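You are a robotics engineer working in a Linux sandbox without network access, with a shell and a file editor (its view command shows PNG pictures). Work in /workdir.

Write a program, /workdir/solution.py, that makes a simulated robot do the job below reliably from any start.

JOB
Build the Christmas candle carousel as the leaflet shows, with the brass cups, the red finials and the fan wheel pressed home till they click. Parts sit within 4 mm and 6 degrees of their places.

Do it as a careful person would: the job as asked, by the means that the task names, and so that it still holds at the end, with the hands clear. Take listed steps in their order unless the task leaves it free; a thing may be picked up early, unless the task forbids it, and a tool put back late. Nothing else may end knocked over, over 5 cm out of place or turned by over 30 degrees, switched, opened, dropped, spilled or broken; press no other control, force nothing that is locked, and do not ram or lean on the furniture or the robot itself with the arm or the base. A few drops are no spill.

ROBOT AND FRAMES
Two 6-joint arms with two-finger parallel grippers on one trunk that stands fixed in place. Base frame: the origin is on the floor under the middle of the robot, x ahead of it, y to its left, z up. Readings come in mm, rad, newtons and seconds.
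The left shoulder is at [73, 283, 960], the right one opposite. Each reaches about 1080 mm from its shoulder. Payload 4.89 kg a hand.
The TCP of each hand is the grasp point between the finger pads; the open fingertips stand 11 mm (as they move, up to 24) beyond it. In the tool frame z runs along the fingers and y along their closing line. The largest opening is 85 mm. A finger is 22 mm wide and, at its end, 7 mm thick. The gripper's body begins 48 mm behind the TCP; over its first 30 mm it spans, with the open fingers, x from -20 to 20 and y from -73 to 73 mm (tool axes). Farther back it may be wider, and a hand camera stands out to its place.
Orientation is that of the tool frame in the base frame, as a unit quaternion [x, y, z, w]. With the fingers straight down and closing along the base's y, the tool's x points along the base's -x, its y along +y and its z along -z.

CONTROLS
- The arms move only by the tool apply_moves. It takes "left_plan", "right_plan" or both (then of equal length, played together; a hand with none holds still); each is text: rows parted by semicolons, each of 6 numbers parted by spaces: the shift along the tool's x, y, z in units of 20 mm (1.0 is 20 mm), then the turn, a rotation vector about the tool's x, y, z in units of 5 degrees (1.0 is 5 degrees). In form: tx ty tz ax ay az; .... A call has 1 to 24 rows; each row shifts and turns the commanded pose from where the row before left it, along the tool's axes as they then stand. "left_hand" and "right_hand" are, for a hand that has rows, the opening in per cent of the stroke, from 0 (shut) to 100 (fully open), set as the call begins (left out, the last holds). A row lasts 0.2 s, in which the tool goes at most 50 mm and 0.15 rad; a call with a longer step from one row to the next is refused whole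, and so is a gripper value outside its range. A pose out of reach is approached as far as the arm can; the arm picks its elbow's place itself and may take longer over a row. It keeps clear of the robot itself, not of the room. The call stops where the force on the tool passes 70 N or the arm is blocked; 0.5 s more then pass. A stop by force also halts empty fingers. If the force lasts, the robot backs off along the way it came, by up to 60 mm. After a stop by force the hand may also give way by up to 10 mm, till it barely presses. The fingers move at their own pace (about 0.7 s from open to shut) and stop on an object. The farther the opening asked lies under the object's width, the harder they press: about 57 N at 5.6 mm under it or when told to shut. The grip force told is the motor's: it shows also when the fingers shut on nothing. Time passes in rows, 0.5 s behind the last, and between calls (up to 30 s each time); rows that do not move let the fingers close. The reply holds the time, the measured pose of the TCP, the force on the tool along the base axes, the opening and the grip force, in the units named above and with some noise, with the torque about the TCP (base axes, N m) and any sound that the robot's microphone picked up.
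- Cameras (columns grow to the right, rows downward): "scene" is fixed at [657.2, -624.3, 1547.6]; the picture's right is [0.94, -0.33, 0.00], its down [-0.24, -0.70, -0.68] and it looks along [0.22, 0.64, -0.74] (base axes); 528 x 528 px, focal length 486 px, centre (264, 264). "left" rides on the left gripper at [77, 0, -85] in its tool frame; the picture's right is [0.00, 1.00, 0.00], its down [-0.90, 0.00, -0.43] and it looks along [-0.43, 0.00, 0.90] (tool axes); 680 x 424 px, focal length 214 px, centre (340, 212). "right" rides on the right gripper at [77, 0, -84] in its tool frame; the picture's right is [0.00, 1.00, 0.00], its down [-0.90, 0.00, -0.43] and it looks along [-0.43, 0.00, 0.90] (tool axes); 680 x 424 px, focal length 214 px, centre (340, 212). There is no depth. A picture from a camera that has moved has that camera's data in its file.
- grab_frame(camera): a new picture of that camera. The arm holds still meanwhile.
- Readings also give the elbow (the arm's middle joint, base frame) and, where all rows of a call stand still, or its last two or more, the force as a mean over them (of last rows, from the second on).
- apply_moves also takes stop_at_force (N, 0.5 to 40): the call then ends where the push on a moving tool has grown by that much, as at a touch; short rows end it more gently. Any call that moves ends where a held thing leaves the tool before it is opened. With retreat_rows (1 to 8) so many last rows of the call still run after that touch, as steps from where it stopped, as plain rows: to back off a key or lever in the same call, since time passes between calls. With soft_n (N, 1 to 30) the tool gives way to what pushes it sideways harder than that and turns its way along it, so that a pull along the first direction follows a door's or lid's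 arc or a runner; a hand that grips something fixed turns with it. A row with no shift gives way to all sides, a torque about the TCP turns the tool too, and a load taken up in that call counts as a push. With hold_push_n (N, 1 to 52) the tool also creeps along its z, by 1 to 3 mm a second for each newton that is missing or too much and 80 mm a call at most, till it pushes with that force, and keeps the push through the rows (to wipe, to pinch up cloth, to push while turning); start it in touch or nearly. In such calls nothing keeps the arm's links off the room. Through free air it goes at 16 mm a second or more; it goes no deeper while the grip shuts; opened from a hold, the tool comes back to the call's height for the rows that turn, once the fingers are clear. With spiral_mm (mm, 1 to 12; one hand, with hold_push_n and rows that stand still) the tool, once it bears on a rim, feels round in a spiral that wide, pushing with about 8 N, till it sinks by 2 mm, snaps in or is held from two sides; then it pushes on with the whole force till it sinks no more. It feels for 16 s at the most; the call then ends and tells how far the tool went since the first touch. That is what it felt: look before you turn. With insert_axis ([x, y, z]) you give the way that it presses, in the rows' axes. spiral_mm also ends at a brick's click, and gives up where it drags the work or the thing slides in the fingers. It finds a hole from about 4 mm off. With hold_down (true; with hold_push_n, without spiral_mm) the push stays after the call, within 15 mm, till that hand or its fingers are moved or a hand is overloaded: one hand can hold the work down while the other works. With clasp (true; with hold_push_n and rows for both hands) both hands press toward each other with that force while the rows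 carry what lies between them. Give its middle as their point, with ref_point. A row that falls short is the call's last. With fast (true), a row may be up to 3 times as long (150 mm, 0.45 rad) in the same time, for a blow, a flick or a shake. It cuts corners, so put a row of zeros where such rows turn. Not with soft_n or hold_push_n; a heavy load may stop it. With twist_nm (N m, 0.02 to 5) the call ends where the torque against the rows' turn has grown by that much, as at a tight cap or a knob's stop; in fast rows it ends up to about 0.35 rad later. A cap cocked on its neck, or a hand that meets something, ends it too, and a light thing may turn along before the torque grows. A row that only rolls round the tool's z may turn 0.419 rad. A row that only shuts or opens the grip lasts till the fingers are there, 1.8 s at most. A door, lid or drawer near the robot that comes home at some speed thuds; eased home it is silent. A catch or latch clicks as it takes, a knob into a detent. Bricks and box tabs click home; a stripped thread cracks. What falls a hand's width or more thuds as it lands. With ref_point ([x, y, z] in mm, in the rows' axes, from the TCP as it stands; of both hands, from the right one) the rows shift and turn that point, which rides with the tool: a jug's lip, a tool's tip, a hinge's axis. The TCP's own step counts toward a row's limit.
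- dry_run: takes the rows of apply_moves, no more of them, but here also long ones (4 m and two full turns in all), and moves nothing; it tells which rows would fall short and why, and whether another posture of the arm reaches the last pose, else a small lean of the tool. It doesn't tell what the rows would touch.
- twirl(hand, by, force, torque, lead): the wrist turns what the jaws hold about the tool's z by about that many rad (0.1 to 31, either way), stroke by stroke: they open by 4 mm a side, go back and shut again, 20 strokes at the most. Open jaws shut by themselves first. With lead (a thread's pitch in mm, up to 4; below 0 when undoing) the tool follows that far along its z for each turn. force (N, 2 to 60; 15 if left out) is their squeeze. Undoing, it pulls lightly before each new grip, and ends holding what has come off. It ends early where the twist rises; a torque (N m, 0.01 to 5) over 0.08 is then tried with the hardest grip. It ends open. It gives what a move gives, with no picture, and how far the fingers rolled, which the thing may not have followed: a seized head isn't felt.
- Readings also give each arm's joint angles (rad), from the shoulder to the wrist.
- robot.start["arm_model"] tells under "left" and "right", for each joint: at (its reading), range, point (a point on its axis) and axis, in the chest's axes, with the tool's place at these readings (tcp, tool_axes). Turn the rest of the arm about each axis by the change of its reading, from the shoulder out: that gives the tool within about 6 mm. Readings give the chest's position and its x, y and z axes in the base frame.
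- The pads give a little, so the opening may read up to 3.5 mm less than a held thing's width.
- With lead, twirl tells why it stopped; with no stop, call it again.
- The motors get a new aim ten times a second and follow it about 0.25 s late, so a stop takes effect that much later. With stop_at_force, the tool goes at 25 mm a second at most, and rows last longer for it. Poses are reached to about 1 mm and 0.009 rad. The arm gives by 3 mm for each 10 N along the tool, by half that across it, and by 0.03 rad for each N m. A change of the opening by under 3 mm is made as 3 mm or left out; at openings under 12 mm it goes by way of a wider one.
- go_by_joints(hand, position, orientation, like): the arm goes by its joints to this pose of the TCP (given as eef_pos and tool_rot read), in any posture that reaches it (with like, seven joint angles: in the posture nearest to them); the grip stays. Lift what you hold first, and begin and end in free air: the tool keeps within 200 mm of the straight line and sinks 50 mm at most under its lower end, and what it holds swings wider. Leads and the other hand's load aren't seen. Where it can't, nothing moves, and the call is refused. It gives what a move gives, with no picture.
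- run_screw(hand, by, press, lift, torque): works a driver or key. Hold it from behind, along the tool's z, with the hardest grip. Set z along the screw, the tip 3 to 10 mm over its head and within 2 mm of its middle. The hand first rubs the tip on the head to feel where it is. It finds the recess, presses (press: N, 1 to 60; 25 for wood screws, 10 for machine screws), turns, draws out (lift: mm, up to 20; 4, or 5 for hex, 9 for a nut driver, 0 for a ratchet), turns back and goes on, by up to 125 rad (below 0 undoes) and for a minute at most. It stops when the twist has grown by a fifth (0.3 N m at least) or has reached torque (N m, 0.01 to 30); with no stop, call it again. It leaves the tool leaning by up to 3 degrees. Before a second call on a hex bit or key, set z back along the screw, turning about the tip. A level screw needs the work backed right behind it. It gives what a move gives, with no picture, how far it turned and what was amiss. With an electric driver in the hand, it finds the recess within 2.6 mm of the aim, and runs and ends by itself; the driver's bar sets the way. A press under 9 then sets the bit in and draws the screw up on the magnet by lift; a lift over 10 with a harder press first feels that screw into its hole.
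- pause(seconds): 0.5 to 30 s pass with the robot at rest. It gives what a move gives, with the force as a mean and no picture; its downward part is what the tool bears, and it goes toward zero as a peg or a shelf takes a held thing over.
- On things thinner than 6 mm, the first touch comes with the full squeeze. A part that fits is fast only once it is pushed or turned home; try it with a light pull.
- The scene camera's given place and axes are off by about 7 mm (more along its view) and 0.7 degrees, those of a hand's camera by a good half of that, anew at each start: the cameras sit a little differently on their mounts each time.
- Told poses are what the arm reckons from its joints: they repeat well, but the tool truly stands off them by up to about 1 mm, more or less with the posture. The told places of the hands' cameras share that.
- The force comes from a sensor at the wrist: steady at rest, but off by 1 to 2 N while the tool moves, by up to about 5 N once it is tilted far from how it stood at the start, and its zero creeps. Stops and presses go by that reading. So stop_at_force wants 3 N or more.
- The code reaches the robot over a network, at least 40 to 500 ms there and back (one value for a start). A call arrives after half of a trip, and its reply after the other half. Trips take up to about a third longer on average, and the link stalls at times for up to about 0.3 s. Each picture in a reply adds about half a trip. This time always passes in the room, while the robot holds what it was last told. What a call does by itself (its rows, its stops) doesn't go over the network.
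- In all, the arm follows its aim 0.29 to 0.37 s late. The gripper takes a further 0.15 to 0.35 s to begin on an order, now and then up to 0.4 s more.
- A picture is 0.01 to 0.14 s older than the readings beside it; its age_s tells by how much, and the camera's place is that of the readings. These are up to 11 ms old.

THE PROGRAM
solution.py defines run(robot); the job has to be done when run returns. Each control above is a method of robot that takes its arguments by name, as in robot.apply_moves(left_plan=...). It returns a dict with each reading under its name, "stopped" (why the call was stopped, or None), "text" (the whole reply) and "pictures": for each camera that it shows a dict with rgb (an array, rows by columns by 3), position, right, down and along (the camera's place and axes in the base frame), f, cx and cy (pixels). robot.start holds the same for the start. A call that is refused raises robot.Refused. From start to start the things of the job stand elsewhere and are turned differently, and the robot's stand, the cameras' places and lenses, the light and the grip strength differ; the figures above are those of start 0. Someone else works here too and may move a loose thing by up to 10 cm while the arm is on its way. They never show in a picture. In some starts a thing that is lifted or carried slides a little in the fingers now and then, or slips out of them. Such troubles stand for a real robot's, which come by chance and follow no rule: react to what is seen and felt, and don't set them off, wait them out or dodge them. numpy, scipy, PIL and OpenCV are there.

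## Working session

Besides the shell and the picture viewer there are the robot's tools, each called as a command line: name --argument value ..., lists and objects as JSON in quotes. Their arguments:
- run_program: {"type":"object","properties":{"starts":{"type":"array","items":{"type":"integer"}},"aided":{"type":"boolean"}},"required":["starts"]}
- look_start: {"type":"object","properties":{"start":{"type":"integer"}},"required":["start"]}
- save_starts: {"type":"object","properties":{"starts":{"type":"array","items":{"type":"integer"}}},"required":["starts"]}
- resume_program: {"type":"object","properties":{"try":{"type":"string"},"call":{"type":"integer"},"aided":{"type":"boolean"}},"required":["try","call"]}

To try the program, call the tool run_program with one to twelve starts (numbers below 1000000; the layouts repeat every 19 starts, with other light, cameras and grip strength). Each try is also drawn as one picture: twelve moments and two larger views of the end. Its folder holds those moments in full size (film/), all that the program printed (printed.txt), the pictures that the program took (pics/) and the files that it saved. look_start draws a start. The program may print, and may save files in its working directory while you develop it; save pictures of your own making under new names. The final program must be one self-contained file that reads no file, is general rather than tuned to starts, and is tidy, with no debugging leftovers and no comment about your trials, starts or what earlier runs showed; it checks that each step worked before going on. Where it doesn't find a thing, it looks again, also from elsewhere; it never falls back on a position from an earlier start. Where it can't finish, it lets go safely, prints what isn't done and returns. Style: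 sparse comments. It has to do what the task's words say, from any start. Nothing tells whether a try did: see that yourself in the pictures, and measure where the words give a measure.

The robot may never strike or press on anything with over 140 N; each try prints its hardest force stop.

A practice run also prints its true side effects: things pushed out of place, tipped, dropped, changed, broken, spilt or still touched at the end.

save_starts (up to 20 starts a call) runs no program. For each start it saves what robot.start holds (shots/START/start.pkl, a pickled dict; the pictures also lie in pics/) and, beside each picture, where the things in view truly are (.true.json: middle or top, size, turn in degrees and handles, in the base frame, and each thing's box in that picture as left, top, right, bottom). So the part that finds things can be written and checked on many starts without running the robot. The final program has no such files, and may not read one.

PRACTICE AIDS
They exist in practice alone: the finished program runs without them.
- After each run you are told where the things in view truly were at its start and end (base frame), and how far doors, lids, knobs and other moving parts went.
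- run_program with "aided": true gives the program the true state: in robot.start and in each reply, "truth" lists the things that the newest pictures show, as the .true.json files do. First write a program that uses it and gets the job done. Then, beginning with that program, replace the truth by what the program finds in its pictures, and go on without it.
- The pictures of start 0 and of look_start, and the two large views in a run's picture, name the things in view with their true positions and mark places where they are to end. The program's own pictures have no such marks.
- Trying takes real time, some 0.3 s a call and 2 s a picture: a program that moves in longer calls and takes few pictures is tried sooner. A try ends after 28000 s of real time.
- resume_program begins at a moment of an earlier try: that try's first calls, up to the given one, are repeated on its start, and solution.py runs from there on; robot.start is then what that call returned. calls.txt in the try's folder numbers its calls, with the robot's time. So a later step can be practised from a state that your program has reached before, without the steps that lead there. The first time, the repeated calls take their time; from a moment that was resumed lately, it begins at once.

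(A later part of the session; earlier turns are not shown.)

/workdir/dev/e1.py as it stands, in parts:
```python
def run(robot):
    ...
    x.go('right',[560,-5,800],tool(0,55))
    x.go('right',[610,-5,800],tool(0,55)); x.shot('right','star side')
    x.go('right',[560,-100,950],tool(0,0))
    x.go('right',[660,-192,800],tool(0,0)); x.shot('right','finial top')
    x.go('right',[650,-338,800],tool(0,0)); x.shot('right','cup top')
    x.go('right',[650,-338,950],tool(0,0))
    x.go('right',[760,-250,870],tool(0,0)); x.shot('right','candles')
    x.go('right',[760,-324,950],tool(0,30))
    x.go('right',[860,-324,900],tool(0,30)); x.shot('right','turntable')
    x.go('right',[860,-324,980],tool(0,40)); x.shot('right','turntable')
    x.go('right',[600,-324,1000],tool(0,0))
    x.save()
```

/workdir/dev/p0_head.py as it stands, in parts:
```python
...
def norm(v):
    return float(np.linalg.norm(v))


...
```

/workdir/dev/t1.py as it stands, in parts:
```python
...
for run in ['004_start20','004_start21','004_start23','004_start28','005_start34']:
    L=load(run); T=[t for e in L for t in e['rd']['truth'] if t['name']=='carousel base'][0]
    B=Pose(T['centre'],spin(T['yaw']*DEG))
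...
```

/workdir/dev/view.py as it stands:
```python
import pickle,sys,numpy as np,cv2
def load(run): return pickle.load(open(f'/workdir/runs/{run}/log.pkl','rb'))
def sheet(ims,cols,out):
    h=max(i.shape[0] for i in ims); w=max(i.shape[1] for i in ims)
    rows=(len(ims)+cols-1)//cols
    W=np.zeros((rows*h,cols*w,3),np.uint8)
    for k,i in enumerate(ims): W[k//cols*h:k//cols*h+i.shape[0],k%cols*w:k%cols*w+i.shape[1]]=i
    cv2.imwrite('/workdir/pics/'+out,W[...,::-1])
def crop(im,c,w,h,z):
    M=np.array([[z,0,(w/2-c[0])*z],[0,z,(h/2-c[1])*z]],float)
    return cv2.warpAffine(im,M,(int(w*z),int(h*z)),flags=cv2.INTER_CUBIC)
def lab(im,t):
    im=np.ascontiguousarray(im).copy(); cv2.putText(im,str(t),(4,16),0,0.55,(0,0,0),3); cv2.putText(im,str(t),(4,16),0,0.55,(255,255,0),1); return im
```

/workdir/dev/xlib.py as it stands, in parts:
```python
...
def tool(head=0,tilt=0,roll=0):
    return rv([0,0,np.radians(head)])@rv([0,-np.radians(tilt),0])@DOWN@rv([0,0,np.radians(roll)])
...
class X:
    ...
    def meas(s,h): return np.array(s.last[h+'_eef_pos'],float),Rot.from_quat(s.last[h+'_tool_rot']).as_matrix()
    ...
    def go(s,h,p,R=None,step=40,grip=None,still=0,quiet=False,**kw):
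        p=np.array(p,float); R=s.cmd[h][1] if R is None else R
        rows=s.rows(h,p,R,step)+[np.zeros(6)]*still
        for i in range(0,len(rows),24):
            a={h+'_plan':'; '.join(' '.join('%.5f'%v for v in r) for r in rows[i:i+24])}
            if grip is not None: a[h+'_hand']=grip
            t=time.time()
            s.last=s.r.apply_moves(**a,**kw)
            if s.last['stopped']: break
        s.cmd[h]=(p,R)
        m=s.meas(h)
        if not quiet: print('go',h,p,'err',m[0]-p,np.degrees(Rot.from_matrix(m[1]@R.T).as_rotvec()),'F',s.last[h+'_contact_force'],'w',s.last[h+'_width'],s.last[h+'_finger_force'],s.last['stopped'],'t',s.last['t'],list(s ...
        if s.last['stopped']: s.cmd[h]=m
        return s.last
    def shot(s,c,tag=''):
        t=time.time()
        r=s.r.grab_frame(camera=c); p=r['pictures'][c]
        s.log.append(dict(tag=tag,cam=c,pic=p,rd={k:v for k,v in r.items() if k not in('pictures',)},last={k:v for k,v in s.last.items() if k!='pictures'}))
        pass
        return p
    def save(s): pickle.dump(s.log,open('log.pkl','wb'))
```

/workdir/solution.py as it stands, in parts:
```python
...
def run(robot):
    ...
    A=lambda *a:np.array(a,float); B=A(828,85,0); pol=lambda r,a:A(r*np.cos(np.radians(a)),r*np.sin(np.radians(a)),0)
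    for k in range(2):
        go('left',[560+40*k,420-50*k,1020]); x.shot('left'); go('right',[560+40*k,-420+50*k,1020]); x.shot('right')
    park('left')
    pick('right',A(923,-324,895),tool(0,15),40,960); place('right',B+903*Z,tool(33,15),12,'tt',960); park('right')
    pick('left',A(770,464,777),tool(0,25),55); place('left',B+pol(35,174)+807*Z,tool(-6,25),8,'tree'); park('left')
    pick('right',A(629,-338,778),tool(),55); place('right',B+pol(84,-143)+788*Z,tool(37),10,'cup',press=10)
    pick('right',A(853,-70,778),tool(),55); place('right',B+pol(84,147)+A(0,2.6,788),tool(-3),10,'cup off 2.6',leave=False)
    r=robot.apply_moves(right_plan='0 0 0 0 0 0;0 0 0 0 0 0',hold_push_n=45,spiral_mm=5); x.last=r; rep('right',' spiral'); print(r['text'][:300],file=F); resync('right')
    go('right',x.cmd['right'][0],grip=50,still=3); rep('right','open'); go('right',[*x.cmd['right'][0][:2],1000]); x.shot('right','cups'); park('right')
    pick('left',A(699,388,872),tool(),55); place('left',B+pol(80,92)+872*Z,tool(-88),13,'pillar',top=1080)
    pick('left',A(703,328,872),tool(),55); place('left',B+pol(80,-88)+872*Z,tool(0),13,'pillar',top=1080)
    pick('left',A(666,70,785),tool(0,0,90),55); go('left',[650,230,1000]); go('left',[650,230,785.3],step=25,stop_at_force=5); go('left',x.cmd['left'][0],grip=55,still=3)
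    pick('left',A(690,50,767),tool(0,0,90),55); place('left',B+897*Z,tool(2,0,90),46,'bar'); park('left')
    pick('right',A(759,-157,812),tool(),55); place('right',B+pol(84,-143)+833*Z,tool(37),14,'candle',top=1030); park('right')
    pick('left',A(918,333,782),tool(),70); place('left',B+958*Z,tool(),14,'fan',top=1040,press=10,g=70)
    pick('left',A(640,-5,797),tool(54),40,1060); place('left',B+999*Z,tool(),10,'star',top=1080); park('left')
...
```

```bash
cd /workdir; cat dev/e2.py dev/e3.py; cat runs/003_start4/printed.txt | cut -c1-220 | tail -40
```

```text
def run(robot):
    x=X(robot)
    # right: finger shapes at several openings
    x.go('right',[640,-300,1000],tool(0,0))
    x.go('left',[600,400,1000],tool(0,0))
    for g in (100,60,40,25,10,0):
        x.go('right',[640,-300,1000],grip=g,still=5); x.shot('right','g%d'%g)
    # pick a cup and look at it
    x.go('right',[629,-338,850],tool(0,0),grip=55); x.shot('right','cup above')
    x.go('right',[629,-338,770],step=20); x.shot('right','cup between')
    x.go('right',[629,-338,770],grip=0,still=6); x.shot('right','cup held')
    x.go('right',[629,-338,850]); x.shot('right','cup held')
    x.go('right',[770,-100,950],tool(0,0))
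    x.go('left',[740,60,900],tool(-60,40)); x.shot('left','see right')
    x.go('left',[760,0,900],tool(-75,50)); x.shot('left','see right')
    x.go('left',[790,-30,915],tool(-75,50)); x.shot('left','see right'); x.shot('scene')
    x.go('left',[740,100,950],tool(-60,40))
    x.go('right',[629,-338,950])
    x.go('right',[629,-338,775]); x.go('right',[629,-338,770]); x.go('right',[629,-338,770],grip=55,still=5); x.go('right',[629,-338,950]); x.shot('right','put back')
    # base
    x.go('left',[828,130,950],tool(-20,0),grip=0); x.shot('left','base')
    x.go('left',[790,215,850],tool(-20,0))
    x.go('left',[790,215,772],tool(-20,0))
    for k in range(1,9):
        x.go('left',[790+6*k,215-10*k,772],step=5,stop_at_force=25)
        if x.last['stopped']: break
    x.go('left',x.cmd['left'][0]+[0,10,100]); x.shot('left','base')
    x.save()
def both(x,tl,tr):
    n=0
    for h,(p,R) in (('left',tl),('right',tr)): n=max(n,len(x.rows(h,np.array(p,float),R)))
    a={}
    for h,(p,R) in (('left',tl),('right',tr)):
        a[h+'_plan']='; '.join(' '.join('%.5f'%v for v in r) for r in x.rows(h,np.array(p,float),R,n=n))
    x.last=x.r.apply_moves(**a)
    for h,(p,R) in (('left',tl),('right',tr)):
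        m=x.meas(h); e=np.linalg.norm(m[0]-p)
        x.cmd[h]=(np.array(p,float),R) if e<3 else m
        if e>3: print('short',h,p,e,x.last['stopped'])
def run(robot):
    x=X(robot)
    views=[((650,430,1000),(0,5,0)),((650,200,1000),(-10,5,0)),((840,200,1000),(-10,12,0)),((850,450,1000),(0,12,0)),
           ((760,380,980),(-20,10,-55)),((780,230,980),(-20,0,55)),((700,260,980),(-25,35,0)),((780,300,990),(-60,25,0)),((780,260,980),(-10,-15,0))]
    for k,(p,(hd,ti,ro)) in enumerate(views):
        both(x,(p,tool(hd,ti,ro)),((p[0],-p[1]+30,p[2]),tool(-hd,ti,-ro)))
        x.shot('left','v%d'%k); x.shot('right','v%d'%k)
    both(x,((500,450,1050),tool()),((500,-450,1050),tool()))
    x.shot('scene')
    x.save()
shot 4 right g10 0.8s
go right [ 640. -300. 1000.] err [-0.1 -0.2  0.2] [ 0.    0.   -0.11] F [-0.3, -0.4, 0.4] w 0.0 48.3 None t 21.2 [] 1.7s
shot 5 right g0 0.6s
go right [ 629. -338.  850.] err [-0.7  0.1  0.2] [0.   0.23 0.  ] F [-0.4, -0.5, 0.9] w 46.8 0.1 None t 23.3 [] 1.2s
shot 6 right cup above 0.8s
go right [ 629. -338.  770.] err [-0.1 -0.3  0.4] [0.   0.23 0.  ] F [-0.4, -0.5, 0.6] w 46.8 0.1 None t 25.4 [] 1.2s
shot 7 right cup between 0.6s
go right [ 629. -338.  770.] err [ 0.  -0.3  0.7] [0.   0.23 0.  ] F [-0.3, -0.3, 1.2] w 29.2 60.4 None t 28.9 [] 2.8s
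shot 8 right cup held 0.8s
go right [ 629. -338.  850.] err [ 0.2 -0.2  0.1] [0.   0.23 0.  ] F [-0.1, -0.3, -0.6] w 29.2 61.0 None t 30.7 [] 1.5s
shot 9 right cup held 0.7s
go right [ 770. -100.  950.] err [-1.3  0.8 -0.3] [0.   0.23 0.  ] F [0.0, -0.2, 0.4] w 29.2 60.8 None t 33.7 [] 2.9s
go left [740.  60. 900.] err [-0.7  0.   0.3] [ 0.11 -0.03  0.03] F [-0.7, 1.0, 0.2] w 85.2 0.1 None t 36.6 [] 2.8s
shot 10 left see right 1.2s
go left [760.   0. 900.] err [-1.   0.   0.4] [-0.07  0.09  0.02] F [-0.5, 0.7, 0.3] w 85.2 0.0 None t 38.5 [] 1.7s
shot 11 left see right 0.8s
go left [790. -30. 915.] err [-0.5 -0.2  0. ] [-0.03  0.06 -0.06] F [-0.2, 0.7, -0.2] w 85.2 0.0 None t 40.3 [] 1.4s
shot 12 left see right 0.7s
shot 13 scene  0.7s
go left [740. 100. 950.] err [-0.4  0.2 -0.3] [-0.3  -0.16  0.2 ] F [-0.5, 0.4, -1.0] w 85.2 0.0 None t 42.8 [] 1.8s
go right [ 629. -338.  950.] err [-0.9 -0.3 -0.2] [ 0.    0.23 -0.11] F [-0.1, -0.5, 0.4] w 29.2 60.7 None t 45.1 [] 2.4s
go right [ 629. -338.  775.] err [-0.6  0.6 -0.2] [0.   0.11 0.  ] F [-0.1, -0.3, 0.4] w 29.2 60.2 None t 47.0 [] 1.9s
go right [ 629. -338.  770.] err [-0.2  0.5  0.7] [0.   0.23 0.  ] F [0.0, -0.2, 1.9] w 29.2 60.5 None t 48.1 [] 1.2s
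go right [ 629. -338.  770.] err [-0.3  0.5  0.7] [0.   0.23 0.  ] F [0.4, -0.5, 0.4] w 47.2 0.0 None t 50.6 [] 1.4s
go right [ 629. -338.  950.] err [-0.7  0.5  0.2] [0.   0.11 0.  ] F [0.0, -0.4, -0.2] w 47.2 0.1 None t 52.5 [] 1.1s
shot 14 right put back 0.7s
go left [828. 130. 950.] err [ 0.1  0.  -0.3] [-0.13 -0.09  0.08] F [-0.9, 0.0, -0.3] w 0.0 42.5 None t 55.9 [] 1.9s
shot 15 left base 0.6s
go left [790. 215. 850.] err [-0.2  0.   0.7] [-0.25 -0.07  0.08] F [-0.9, -0.4, 0.2] w 0.0 43.1 None t 58.0 [] 1.2s
go left [790. 215. 772.] err [-0.3  0.   0.1] [-0.13 -0.09  0.08] F [-0.7, -0.4, 0.7] w 0.0 42.5 None t 59.3 [] 1.0s
go left [796. 205. 772.] err [-0.2  0.1  0.3] [-0.13 -0.09  0.08] F [-0.8, -0.3, 0.0] w 0.0 42.6 None t 60.8 [] 1.0s
go left [802. 195. 772.] err [-1.   0.5  0.4] [-0.13 -0.09  0.08] F [-1.3, 1.0, -0.8] w 0.0 43.1 None t 62.3 [] 1.3s
go left [808. 185. 772.] err [0.1 0.4 0. ] [-0.13 -0.09  0.08] F [-2.0, 2.7, 0.7] w 0.0 42.7 None t 63.8 [] 1.5s
go left [814. 175. 772.] err [-0.4  0.8  0.5] [-0.13 -0.09  0.08] F [-1.4, 2.0, 1.1] w 0.0 42.9 None t 65.3 [] 1.7s
go left [820. 165. 772.] err [-0.5  1.5  0.4] [-0.13 -0.09  0.08] F [-1.7, 2.8, 1.1] w 0.0 42.9 None t 66.8 [] 1.3s
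go left [826. 155. 772.] err [-0.9  0.8  0.2] [-0.13 -0.09  0.08] F [-1.6, 2.3, 0.9] w 0.0 42.7 None t 68.3 [] 1.5s
go left [832. 145. 772.] err [-0.1  1.7  2.2] [-0.15 -0.21  0.08] F [-2.6, 3.5, 3.2] w 0.0 43.2 None t 69.8 [] 1.6s
go left [838. 135. 772.] err [-0.1  2.2  2.3] [-0.13 -0.09  0.08] F [-2.6, 3.9, 4.5] w 0.0 43.6 None t 71.3 [] 1.9s
go left [838. 145. 872.] err [-0.2  1.1 -0.3] [-0.15 -0.21  0.08] F [-0.8, -0.3, -0.2] w 0.0 42.7 None t 72.8 [] 1.4s
shot 16 left base 0.5s
```

```bash
cd /workdir/dev; python3 - <<'E'
from view import *
L=load('004_start19')
print([(e['cam'],e['tag'],np.round(e['last'].get(e['cam']+'_eef_pos',0))) for e in L])
E=[e for e in L if e['cam']!='scene']
sheet([lab(E[i]['pic']['rgb'],i) for i in (0,3,6,8,13,17)],2,'a.png')
E
```

```text
[('left', 'v0', array([ 650.,  430., 1000.])), ('right', 'v0', array([ 650., -401., 1000.])), ('left', 'v1', array([ 650.,  200., 1000.])), ('right', 'v1', array([ 650., -170., 1000.])), ('left', 'v2', array([840., 200., 999.])), ('right', 'v2', array([ 840., -171., 1000.])), ('left', 'v3', array([ 850.,  450., 1000.])), ('right', 'v3', array([ 850., -421., 1000.])), ('left', 'v4', array([760., 379., 980.])), ('right', 'v4', array([ 760., -350.,  980.])), ('left', 'v5', array([780., 230., 980.])), ('right', 'v5', array([ 780., -201.,  980.])), ('left', 'v6', array([699., 260., 980.])), ('right', 'v6', array([ 699., -231.,  980.])), ('left', 'v7', array([780., 300., 990.])), ('right', 'v7', array([ 779., -271.,  990.])), ('left', 'v8', array([779., 260., 980.])), ('right', 'v8', array([ 779., -231.,  980.])), ('scene', '', np.int64(0))]
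```

View /workdir/pics/a.png

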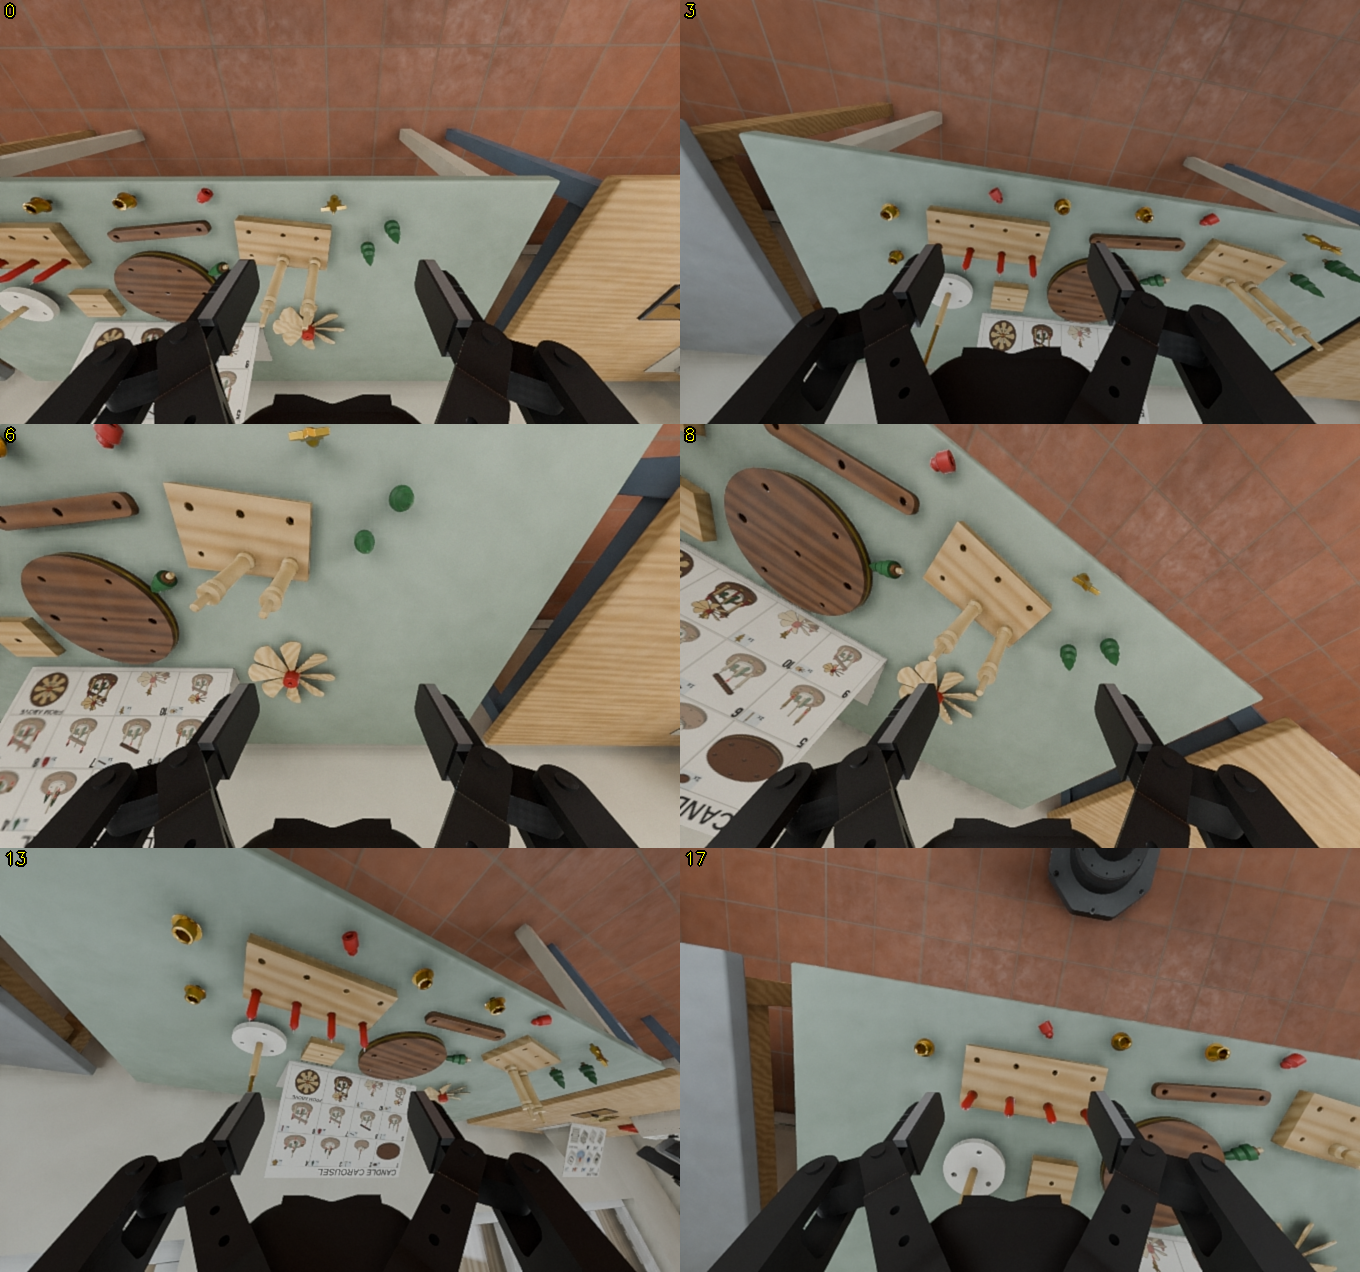

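```bash
cd /workdir/dev; python3 - <<'E'
from view import *
L=load('004_start19'); print(L[0]['rd']['truth'][:2]); print(L[0]['rd'].keys(), L[0]['pic'].keys())
E
cat > e6.py <<'E'
def run(robot):
    x=X(robot); F=open('exp.txt','w'); Z=np.array([0,0,1.])
    def rep(h,tag):
        r=x.last; m=x.meas(h)
        extra={k:v for k,v in r.items() if not k.startswith(('left','right','chest','stop')) and k not in('text','pictures','truth','t')}
        print(tag,m[0],'F',r[h+'_contact_force'],'w',r[h+'_width'],'t',r['t'],(r['stopped'] or '')[:40],extra or '',file=F,flush=True)
    def go(h,p,R=None,**k): x.go(h,p,R,quiet=True,**k)
    def fine(h,p,log=False):
        go(h,p,still=2)
        for k in range(2):
            e=x.meas(h)[0]-p
            if log: print('  fine',e,file=F)
            if np.linalg.norm(e)<.3: break
            x.cmd[h]=x.meas(h); go(h,p,R0[h],still=2)
    R0={}
    def truth(h,name,near,tag=''):
        x.shot(h,tag); T=[t for t in x.log[-1]['rd']['truth'] if t['name']==name]
        if not T: return np.array(near,float),0
        t=min(T,key=lambda t:np.linalg.norm(np.array(t['middle'][:2])-near[:2])); print('truth',{k:v for k,v in t.items() if k not in('box','size')},file=F); return np.array([*t['middle'][:2],0.]),t.get('turn',0)
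    def up(h,top): go(h,[*x.cmd[h][0][:2],top])
    def pick(h,name,p,R,g,top=1000):
        R0[h]=R; up(h,top); go(h,[p[0],p[1],top],R,grip=g)
        if name: q,_=truth(h,name,p); p=np.r_[q[:2],p[2]]; go(h,[p[0],p[1],top])
        fine(h,p+30*Z,True); go(h,p,step=8,still=1); x.shot(h,'between'); go(h,p,grip=0,still=3); rep(h,'picked %s'%name); go(h,p+25*Z,step=12); up(h,top); x.shot(h,'held')
    def place(h,p,R,depth,tag,top=1000,press=0,g=50,over=3):
        R0[h]=R; up(h,top); go(h,[p[0],p[1],top],R); go(h,p+(depth+30)*Z,still=1); x.shot(h,tag); fine(h,p+(depth+4)*Z,True)
        print('--',tag,'want',p,file=F)
        go(h,p-over*Z,step=4,stop_at_force=6); rep(h,' down')
        if press:
            ax=x.meas(h)[1].T@-Z
            x.last=robot.apply_moves(**{h+'_plan':';'.join(['0 0 0 0 0 0']*8)},hold_push_n=press); rep(h,' push'); x.cmd[h]=x.meas(h)
            go(h,x.cmd[h][0],still=2); rep(h,' still')
        go(h,x.cmd[h][0],grip=g,still=3); rep(h,' open'); go(h,x.cmd[h][0]+30*Z,step=15);x.shot(h,tag+' after'); up(h,top)
    def park(h): go(h,[560,480 if h=='left' else -480,1020],tool())
    A=lambda *a:np.array(a,float); pol=lambda r,a:A(r*np.cos(np.radians(a)),r*np.sin(np.radians(a)),0)
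    for k in range(2):
        go('left',[560+40*k,420-50*k,1020]); x.shot('left'); go('right',[560+40*k,-420+50*k,1020]); x.shot('right')
    print(robot.dry_run(left_plan='0 0 1 0 0 0; -25 0 0 0 0 0'),file=F); print(robot.dry_run(left_plan='0 0 1 0 0 0'),file=F)
    park('right'); h='left'
    go(h,[790,85,950],tool(-20,0),grip=60); B,yaw=truth(h,'carousel base',A(828,85,0))
    for N,d in ((8,A(0,-15,0)),(16,A(0,-15,0)),(30,A(-10,-15,0))):
        go(h,B+A(-35,0,800)); go(h,B+A(-35,0,760),step=5,stop_at_force=5); rep(h,'touch')
        go(h,x.cmd[h][0]+d,step=3,hold_push_n=N); rep(h,'drag %d'%N); x.cmd[h]=x.meas(h); go(h,x.cmd[h][0]+80*Z); rep(h,'up'); B,yaw=truth(h,'carousel base',B)
    park('left')
    pick('right','turntable',A(923,-324,895),tool(0,15),40,975); go('right',B+A(0,0,975),tool(33,15)); B,yaw=truth('right','carousel base',B); place('right',B+903*Z,tool(33,15),12,'tt',975); 
    pick('right','',A(629,-338,778),tool(),55); place('right',B+pol(84,yaw-55)+788*Z,tool(37),10,'cup',press=48); park('right')
    pick('left','',A(699,388,872),tool(),55); go(h,B+A(0,80,1060)); B,yaw=truth(h,'carousel base',B); place('left',B+pol(80,yaw+180)+872*Z,tool(-88),13,'pillar',top=1060)
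    pick('left','',A(703,328,872),tool(),55,1060); go(h,B+A(-120,0,1060)); place('left',B+pol(80,yaw)+872*Z,tool(-2,0,90),13,'pillar',top=1040)
    pick('left','fir tree',A(666,70,785),tool(0,0,90),55); go('left',[650,230,1000]); go('left',[650,230,795]); go('left',[650,230,780],step=5,stop_at_force=5); go('left',x.cmd['left'][0],grip=55,still=3)
    pick('left','cross bar',A(690,50,767),tool(0,0,90),55); place('left',B+897*Z,tool(yaw+90,0,90),46,'bar'); park('left')
    pick('right','',A(759,-157,812),tool(),55); place('right',B+pol(84,yaw-55)+833*Z,tool(),14,'candle',top=1000,over=8)
    pick('right','finial',A(641,-192,750)-tool(-22,45)[:,2]*0+A(0,0,0)+A(0,0,16),tool(-22,0),50); up('right',1000); go('right',A(641,-192,790)); go('right',A(641,-192,767),step=5); go('right',x.cmd['right'][0],grip=55,still=3); up('right',1000); park('right')
    pick('left','',A(918,333,782),tool(),70); place('left',B+958*Z,tool(),14,'fan',top=1020,press=48,g=70,over=10)
    pick('left','star',A(640,-5,797),tool(54),40,1040); place('left',B+999*Z,tool(),10,'star',top=1040,over=10); x.shot('left'); park('left')
    x.shot('scene'); x.save()
E
cat xlib.py e6.py > ../solution.py; cat ../shots/4/pics/*scene.true.json | head -c 600
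```

```text
[{'name': 'carousel base', 'centre': [953.0, 55.0, 750.0], 'size': [210.0, 210.0, 20.0], 'yaw': -92.0, 'tilt': 0, 'foot_top_z': [740.0, 760.0]}, {'name': 'turntable', 'centre': [988.0, -273.0, 831.0], 'size': [104.0, 104.0, 182.0], 'yaw': 143.0, 'tilt': 0, 'foot_top_z': [740.0, 922.0]}]
dict_keys(['stopped', 'text', 'taken', 'truth']) dict_keys(['position', 'right', 'down', 'along', 'f', 'cx', 'cy', 'age_s', 'rgb'])
{"time_s": 0.0, "things": [{"name": "carousel base", "centre": [828.0, 85.0, 750.0], "size": [210.0, 210.0, 20.0], "yaw": -88.0, "tilt": 0, "foot_top_z": [740.0, 760.0], "box": [224, 214, 319, 296]}, {"name": "turntable", "centre": [923.0, -324.0, 831.0], "size": [104.0, 104.0, 182.0], "yaw": 111.0, "tilt": 0, "foot_top_z": [740.0, 922.0], "box": [287, 73, 326, 140]}, {"name": "fir tree", "centre": [601.0, 367.0, 772.0], "size": [27.0, 27.0, 65.0], "yaw": 67.0, "tilt": 0, "foot_top_z": [740.0, 805.0], "box": [308, 401, 324, 418]}, {"name": "fir tree", "centre": [770.0, 464.0, 772.0], "size": [
```

```bash
cd /workdir/dev; sed -i "s/t\['middle'\]/t['centre']/g; s/t.get('turn',0)/t['yaw']/; s/not in('box','size')/not in('box','size','foot_top_z')/" e6.py; cat xlib.py e6.py > ../solution.py
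```

```text
(no output)
```

run_program --starts '[4]' --aided true

```text
start 4: the program ran to its end; ended at 416 s after 265 calls; force stops 0; side effects: none; picture: runs/008_start4/film.png
truly, at the start (base frame, mm): carousel base middle [828.0, 85.0, 750.0], turned -88.0 degrees; turntable middle [923.0, -324.0, 831.0], turned 111.0 degrees; fir tree middle [601.0, 367.0, 772.0], turned 67.0 degrees; fir tree middle [770.0, 464.0, 772.0], turned 129.0 degrees; fir tree middle [666.0, 70.0, 772.0], turned -63.0 degrees; pillar middle [699.0, 388.0, 821.0], turned -86.0 degrees; pillar middle [703.0, 328.0, 821.0], turned -86.0 degrees; cross bar middle [690.0, 50.0, 747.0], turned -90.0 degrees; candle middle [759.0, -157.0, 778.0], turned -90.0 degrees; candle middle [759.0, -219.0, 778.0], turned -90.0 degrees; candle middle [759.0, -281.0, 778.0], turned -90.0 degrees; candle middle [759.0, -343.0, 778.0], turned -90.0 degrees; star middle [640.0, -5.0, 770.0], turned 54.0 degrees; finial middle [688.0, 505.0, 750.0], turned 105.0 degrees; finial middle [641.0, -192.0, 750.0], turned -112.0 degrees; candle cup middle [629.0, -338.0, 754.0], turned 12.0 degrees
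truly, at the end (base frame, mm): carousel base middle [830.0, 70.0, 750.0], turned -87.0 degrees; turntable middle [830.0, 70.0, 839.0], turned 143.0 degrees; fir tree middle [770.0, 464.0, 772.0], turned 129.0 degrees; fir tree middle [639.0, 16.0, 752.0], turned 14.0 degrees; pillar middle [826.0, 150.0, 821.0], turned -174.0 degrees; pillar middle [833.0, -10.0, 821.0], turned -174.0 degrees; cross bar middle [830.0, 70.0, 877.0], turned -87.0 degrees; candle middle [763.0, 19.0, 799.0], turned -91.0 degrees; candle middle [759.0, -219.0, 778.0], turned -90.0 degrees; candle middle [759.0, -281.0, 778.0], turned -90.0 degrees; candle middle [759.0, -343.0, 778.0], turned -90.0 degrees; star middle [660.0, -44.0, 747.0], turned 38.0 degrees; finial middle [688.0, 505.0, 750.0], turned 105.0 degrees; finial middle [643.0, -193.0, 750.0], turned -22.0 degrees; candle cup middle [763.0, 19.0, 765.0], turned 49.0 degrees; candle cup middle [853.0, -70.0, 754.0], turned 108.0 degrees
```

```bash
cd /workdir; cut -c1-700 runs/008_start4/exp.txt | sed "s/'name': //; s/'centre': //"
```

```text
{'stopped': None, 'text': 'left hand would fall short: row 2 (row 2: joint 3 at its end (1 is at the shoulder); short by 162.0 mm and 0.0 rad; no clear posture reaches the last pose from here)', 'left hand would fall short': 'row 2 (row 2: joint 3 at its end (1 is at the shoulder); short by 162.0 mm and 0.0 rad; no clear posture reaches the last pose from here)', 'truth': [{'carousel base', [828.0, 85.0, 750.0], 'size': [210.0, 210.0, 20.0], 'yaw': -88.0, 'tilt': 0, 'foot_top_z': [740.0, 760.0]}, {'name': 'turntable', 'centre': [923.0, -324.0, 831.0], 'size': [104.0, 104.0, 182.0], 'yaw': 111.0, 'tilt': 0, 'foot_top_z': [740.0, 922.0]}, {'name': 'fir tree', 'centre': [601.0
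{'stopped': None, 'text': 'every row is in reach', 'every row is in reach': '', 'truth': [{'carousel base', [828.0, 85.0, 750.0], 'size': [210.0, 210.0, 20.0], 'yaw': -88.0, 'tilt': 0, 'foot_top_z': [740.0, 760.0]}, {'name': 'turntable', 'centre': [923.0, -324.0, 831.0], 'size': [104.0, 104.0, 182.0], 'yaw': 111.0, 'tilt': 0, 'foot_top_z': [740.0, 922.0]}, {'name': 'fir tree', 'centre': [601.0, 367.0, 772.0], 'size': [27.0, 27.0, 65.0], 'yaw': 67.0, 'tilt': 0, 'foot_top_z': [740.0, 805.0]}, {'name': 'fir tree', 'centre': [770.0, 464.0, 772.0], 'size': [27.0, 27.0, 65.0], 'yaw': 129.0, 'tilt': 0, 'foot_top_z': [740.0, 805.0]}, {'name': 'fir tree', 'centre': [666.0, 70.0, 772
truth {'carousel base', [828.0, 85.0, 750.0], 'yaw': -88.0, 'tilt': 0}
touch [793.4  84.9 780.8] F [-0.6, -0.3, 1.4] w 51.2 t 19.2 stopped in row 6 (left hand): the force  
drag 8 [793.4  72.7 780.5] F [-2.5, 6.4, 8.5] w 52.0 t 21.1  
up [793.7  70.1 856.5] F [-0.7, -0.1, -0.5] w 51.2 t 22.4  
truth {'carousel base', [830.0, 80.0, 750.0], 'yaw': -88.0, 'tilt': 0}
touch [795.1  77.  781. ] F [-0.9, -0.5, 1.2] w 51.2 t 25.9 stopped in row 5 (left hand): the force  
drag 16 [796.1  64.7 780.5] F [-2.4, 8.1, 14.7] w 50.5 t 27.8  
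up [795.1  63.4 843.9] F [-0.4, -0.2, -0.1] w 49.5 t 29.0 stopped in row 2 (left hand): the held t 
truth {'carousel base', [832.0, 72.0, 750.0], 'yaw': -88.0, 'tilt': 0}
touch [797.   72.5 781.1] F [-0.3, 0.0, 1.6] w 49.5 t 32.7 stopped in row 6 (left hand): the force  
drag 30 [792.3  60.7 780. ] F [5.4, 9.8, 29.4] w 51.5 t 35.0  
up [788.4  59.  843. ] F [-0.8, -0.1, -0.4] w 49.5 t 36.3  
truth {'carousel base', [829.0, 70.0, 750.0], 'yaw': -87.0, 'tilt': 0}
truth {'turntable', [923.0, -324.0, 831.0], 'yaw': 111.0, 'tilt': 0}
  fine [ 0.5 -0.2  0. ]
  fine [ 0.5 -0.3  0.2]
picked turntable [ 922.5 -323.9  895.1] F [-0.7, -0.4, 0.3] w 8.0 t 57.4  
truth {'carousel base', [829.0, 70.0, 750.0], 'yaw': -87.0, 'tilt': 0}
  fine [-0.7  0.3  0. ]
  fine [-0.2 -0.7 -0.4]
-- tt want [829.  70. 903.]
 down [829.4  70.7 914.8] F [-0.3, -0.1, 1.0] w 8.0 t 74.1 stopped in row 4 (right hand): the force 
 open [829.4  70.8 914.8] F [-0.2, 0.0, 0.5] w 42.5 t 76.6  
  fine [-0.1  0.3 -0.3]
  fine [-0.1  0.3 -0.2]
picked  [ 628.2 -338.   778.5] F [0.0, -0.3, 0.5] w 20.8 t 93.8  
  fine [-1.21 -0.68  0.5 ]
  fine [ 0.09  0.72 -0.4 ]
-- cup want [762.81  18.28 788.  ]
 down [762.3  17.7 789.6] F [-0.3, 0.0, 1.1] w 20.8 t 112.3 stopped in row 5 (right hand): the force 
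 push [762.1  18.  787.8] F [-13.1, -7.7, 47.1] w 20.5 t 114.8  {'heard': 'snap'}
 still [762.4  18.1 787.8] F [-13.4, -7.6, 47.7] w 20.5 t 116.3  
 open [762.5  18.1 787.9] F [0.3, -0.1, 0.4] w 42.5 t 119.3  
  fine [ -3.9  -0.7 -25. ]
  fine [ 0.3 -0.2  0.6]
picked  [699.3 387.9 871.6] F [-0.9, -0.4, 0.9] w 21.5 t 139.1  
truth {'carousel base', [829.0, 70.0, 750.0], 'yaw': -87.0, 'tilt': 0}
  fine [-0.71 -0.59 -0.4 ]
  fine [ 0.19 -0.09 -0.5 ]
-- pillar want [824.81 149.89 872.  ]
 down [825.1 150.  871.7] F [-1.2, 0.0, 5.1] w 21.5 t 158.2  
 open [825.1 150.  871.7] F [-0.9, 0.4, 0.6] w 42.5 t 160.7  
  fine [-0.5  0.7  1.4]
  fine [ 0.2  0.  -0.5]
picked  [703.3 327.8 872.4] F [-1.0, 0.0, 0.3] w 21.5 t 178.3  
  fine [-18.49  11.09   0.  ]
  fine [-0.39  0.39  0.  ]
-- pillar want [833.19  -9.89 872.  ]
 down [832.7 -10.5 883.5] F [-1.4, 0.1, 0.5] w 21.5 t 197.2 stopped in row 4 (left hand): the force  
 open [833.6  -9.9 883.3] F [-1.1, 0.3, 0.4] w 42.5 t 199.5  
truth {'fir tree', [666.0, 70.0, 772.0], 'yaw': -63.0, 'tilt': 0}
  fine [  5.6   1.9 -42.5]
  fine [ -4.2   0.1 -11.3]
picked fir tree [666.7  69.8 784.9] F [-1.3, 0.2, 0.4] w 0.0 t 217.7  
truth {'cross bar', [684.0, 50.0, 747.0], 'yaw': -90.0, 'tilt': 0}
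  fine [-0.1  0.  -0.6]
  fine [ 0.2 -0.1  0.4]
picked cross bar [684.   50.2 766.9] F [-1.0, -0.1, -0.1] w 26.0 t 247.1  
  fine [ 0.1  0.1 -0.1]
-- bar want [829.  70. 897.]
 down [829.4  70.1 896.6] F [-1.3, 0.0, 4.4] w 26.0 t 260.9  
 open [829.4  70.1 896.6] F [-0.6, -0.2, 0.5] w 43.2 t 263.4  
  fine [ -0.1   2.3 -23. ]
  fine [-0.5 -0.2  0.2]
picked  [ 759.5 -157.3  812.4] F [0.4, -0.1, 0.5] w 14.0 t 285.6  
  fine [ 1.39  0.02 -0.2 ]
  fine [-0.21  0.52 -0.1 ]
-- candle want [762.81  18.28 833.  ]
 down [762.6  17.8 833.1] F [0.1, 0.1, 1.3] w 14.0 t 301.5 stopped in row 7 (right hand): the force 
 open [762.6  17.8 833.1] F [0.1, -0.2, 0.1] w 42.5 t 303.8  
truth {'finial', [641.0, -192.0, 750.0], 'yaw': -112.0, 'tilt': 90}
  fine [-0.1 -0.9  0.8]
  fine [ 0.4  0.9 -0.4]
picked finial [ 640.8 -192.5  766.6] F [0.3, -0.4, 0.5] w 26.8 t 322.3  
  fine [ 0.9 -1.1 -1.2]
  fine [-0.1  0.8 -0.2]
picked  [917.5 332.1 782.4] F [-1.0, 0.4, 0.2] w 32.0 t 352.7  
  fine [ 0.6 -0.9  0.2]
  fine [ 0.1 -0.1  0.1]
-- fan want [829.  70. 958.]
 down [828.6  70.1 959.5] F [-1.2, -0.1, 0.8] w 32.0 t 366.8 stopped in row 7 (left hand): the force  
 push [829.3  69.8 954.1] F [-4.3, 0.5, 45.9] w 32.0 t 369.3  {'heard': 'snap'}
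 still [829.4  69.8 954.1] F [-4.2, 0.5, 45.9] w 32.0 t 370.8  
 open [829.4  70.  954.3] F [-0.9, 0.3, 0.0] w 59.5 t 373.8  
truth {'star', [660.0, -44.0, 747.0], 'yaw': 38.0, 'tilt': 97}
  fine [ -3.1   0.  -24.5]
  fine [0.1 0.1 0.5]
picked star [660.4 -44.4 797.3] F [-1.0, 0.3, 0.3] w 0.0 t 391.9  
  fine [-0.4 -1.1  0.7]
  fine [-0.1  0.   0. ]
-- star want [829.  70. 999.]
 down [828.7  70.  989. ] F [-1.1, 0.1, -0.1] w 0.0 t 406.1  
 open [828.7  70.  988.9] F [-1.0, 0.0, -0.3] w 42.8 t 408.4  
```

View /workdir/runs/008_start4/film.png

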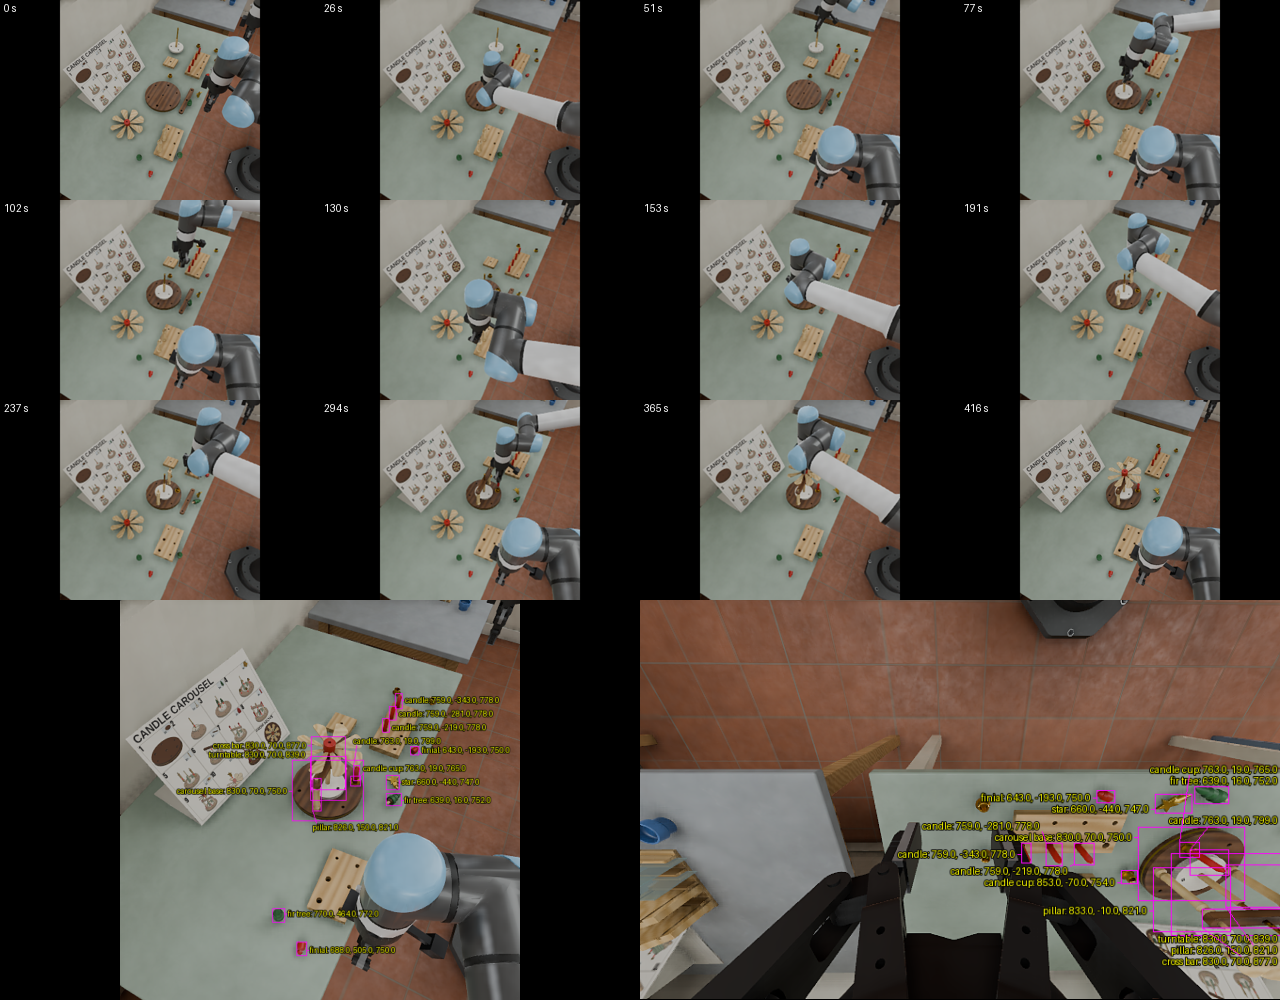

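```bash
cd /workdir/dev; python3 - <<'E'
s=open('e6.py').read()
head=s[:s.index("    print(robot.dry_run")]
head=head.replace("def go(h,p,R=None,**k): x.go(h,p,R,quiet=True,**k)","""def go(h,p,R=None,**k):
        R=x.cmd[h][1] if R is None else R
        x.go(h,p,R,quiet=True,**k)
        if not x.last['stopped'] and 'hold_push_n' not in k and abs(x.last[h+'_contact_force'][2])<4 and np.linalg.norm(x.meas(h)[0]-p)>3: print('short',p,x.meas(h)[0],file=F); x.cmd[h]=x.meas(h)""")
body='''    park('right'); h='left'
    go(h,[790,85,950],tool(-20,0),grip=0); B,yaw=truth(h,'carousel base',A(828,85,0))
    for pre,d,tilt,g in ((5,A(-10,70,0),0,0),(9,A(60,-20,0),0,0),(6,A(-55,25,0),25,0),(10,A(50,-50,0),25,0),(8,A(-50,0,0),15,70)):
        c=B+A(*(d[:2]/np.linalg.norm(d)*(40 if d[0]<0 else 10)),0)
        go(h,c+A(0,0,860),tool(-20,tilt),grip=g); go(h,c+A(0,0,795)); go(h,c+A(0,0,760),step=5,stop_at_force=5); rep(h,'touch')
        go(h,x.cmd[h][0]-pre*Z,step=3,still=1); rep(h,'pre')
        go(h,x.cmd[h][0]+d,step=6); rep(h,'drag %s'%d); go(h,x.cmd[h][0]+80*Z); rep(h,'up'); B,yaw=truth(h,'carousel base',B)
    park('left')
    def spiral(h,tag,N=12,mm=4):
        ax=x.meas(h)[1].T@-Z
        x.last=robot.apply_moves(**{h+'_plan':';'.join(['0 0 0 0 0 0']*2)},hold_push_n=N,spiral_mm=mm,insert_axis=[float(v) for v in ax]); rep(h,' spiral '+tag); x.cmd[h]=x.meas(h)
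        go(h,x.cmd[h][0],still=1); rep(h,' still')
    def trial(h,p,R,depth,offs,tag,N=12):
        R0[h]=R; go(h,p+(depth+40)*Z,R)
        for o in offs:
            fine(h,p+A(*o,depth+4)); go(h,p+A(*o,-3),step=4,stop_at_force=5); rep(h,'-- %s %s want %s'%(tag,o,p))
            if x.meas(h)[0][2]>p[2]+3: spiral(h,tag,N)
            go(h,x.cmd[h][0]+(depth+16)*Z,step=5); x.shot(h,tag); b,_=truth(h,'carousel base',B); p=p+b-B; B[:]=b
    pick('right','turntable',A(923,-324,895),tool(0,25),40,975); go('right',B+A(0,0,975),tool(33,25)); B,yaw=truth('right','carousel base',B)
    trial('right',B+903*Z,tool(33,25),12,[(1.5,0),(0,2.5),(-2.5,-2.5),(0,0)],'tt'); place('right',B+903*Z,tool(33,25),12,'tt',975); park('right')
    pick('left','',A(699,388,872),tool(),55,1030); go(h,B+A(0,100,1030),tool(-88)); B,yaw=truth(h,'carousel base',B)
    trial(h,B+pol(80,yaw+180)+872*Z,tool(-88),13,[(1.5,0),(0,2.5),(-2.5,-2.5)],'pillar'); place('left',B+pol(80,yaw+180)+872*Z,tool(-88),13,'pillar',top=1030)
    pick('left','fir tree',A(770,464,777),tool(0,25),55); go(h,B+A(-100,0,1000),tool(0,25)); _,ty=truth(h,'turntable',B); a=min((ty-90+120*k for k in range(-3,4)),key=lambda a:abs(a-190))
    trial(h,B+pol(35,a)+807*Z,tool(a-180,25),8,[(1.5,0),(0,2.5),(0,0)],'tree')
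    x.shot('scene'); x.save()
'''
open('e7.py','w').write(head+body)
E
cat xlib.py e7.py > ../solution.py
```

```text
(no output)
```

run_program --starts '[4]' --aided true

```text
start 4: the program ran to its end; ended at 361 s after 199 calls; force stops 0; side effects: cc tree1 is still touched; picture: runs/009_start4/film.png
truly, at the start (base frame, mm): carousel base middle [828.0, 85.0, 750.0], turned -88.0 degrees; turntable middle [923.0, -324.0, 831.0], turned 111.0 degrees; fir tree middle [601.0, 367.0, 772.0], turned 67.0 degrees; fir tree middle [770.0, 464.0, 772.0], turned 129.0 degrees; fir tree middle [666.0, 70.0, 772.0], turned -63.0 degrees; pillar middle [699.0, 388.0, 821.0], turned -86.0 degrees; pillar middle [703.0, 328.0, 821.0], turned -86.0 degrees; cross bar middle [690.0, 50.0, 747.0], turned -90.0 degrees; candle middle [759.0, -157.0, 778.0], turned -90.0 degrees; candle middle [759.0, -219.0, 778.0], turned -90.0 degrees; candle middle [759.0, -281.0, 778.0], turned -90.0 degrees; candle middle [759.0, -343.0, 778.0], turned -90.0 degrees; star middle [640.0, -5.0, 770.0], turned 54.0 degrees; finial middle [688.0, 505.0, 750.0], turned 105.0 degrees; finial middle [641.0, -192.0, 750.0], turned -112.0 degrees; candle cup middle [629.0, -338.0, 754.0], turned 12.0 degrees
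truly, at the end (base frame, mm): carousel base middle [871.0, 96.0, 750.0], turned -107.0 degrees; turntable middle [871.0, 96.0, 839.0], turned 139.0 degrees; fir tree middle [601.0, 367.0, 772.0], turned 67.0 degrees; fir tree middle [838.0, 102.0, 824.0], turned 123.0 degrees; fir tree middle [666.0, 70.0, 772.0], turned -63.0 degrees; pillar middle [895.0, 172.0, 822.0], turned -163.0 degrees; pillar middle [703.0, 328.0, 821.0], turned -86.0 degrees; cross bar middle [690.0, 50.0, 747.0], turned -90.0 degrees; candle middle [759.0, -157.0, 778.0], turned -90.0 degrees; candle middle [759.0, -219.0, 778.0], turned -90.0 degrees; candle middle [759.0, -281.0, 778.0], turned -90.0 degrees; candle middle [759.0, -343.0, 778.0], turned -90.0 degrees; star middle [640.0, -5.0, 770.0], turned 54.0 degrees; finial middle [688.0, 505.0, 750.0], turned 105.0 degrees; finial middle [641.0, -192.0, 750.0], turned -112.0 degrees; candle cup middle [629.0, -338.0, 754.0], turned 12.0 degrees
```

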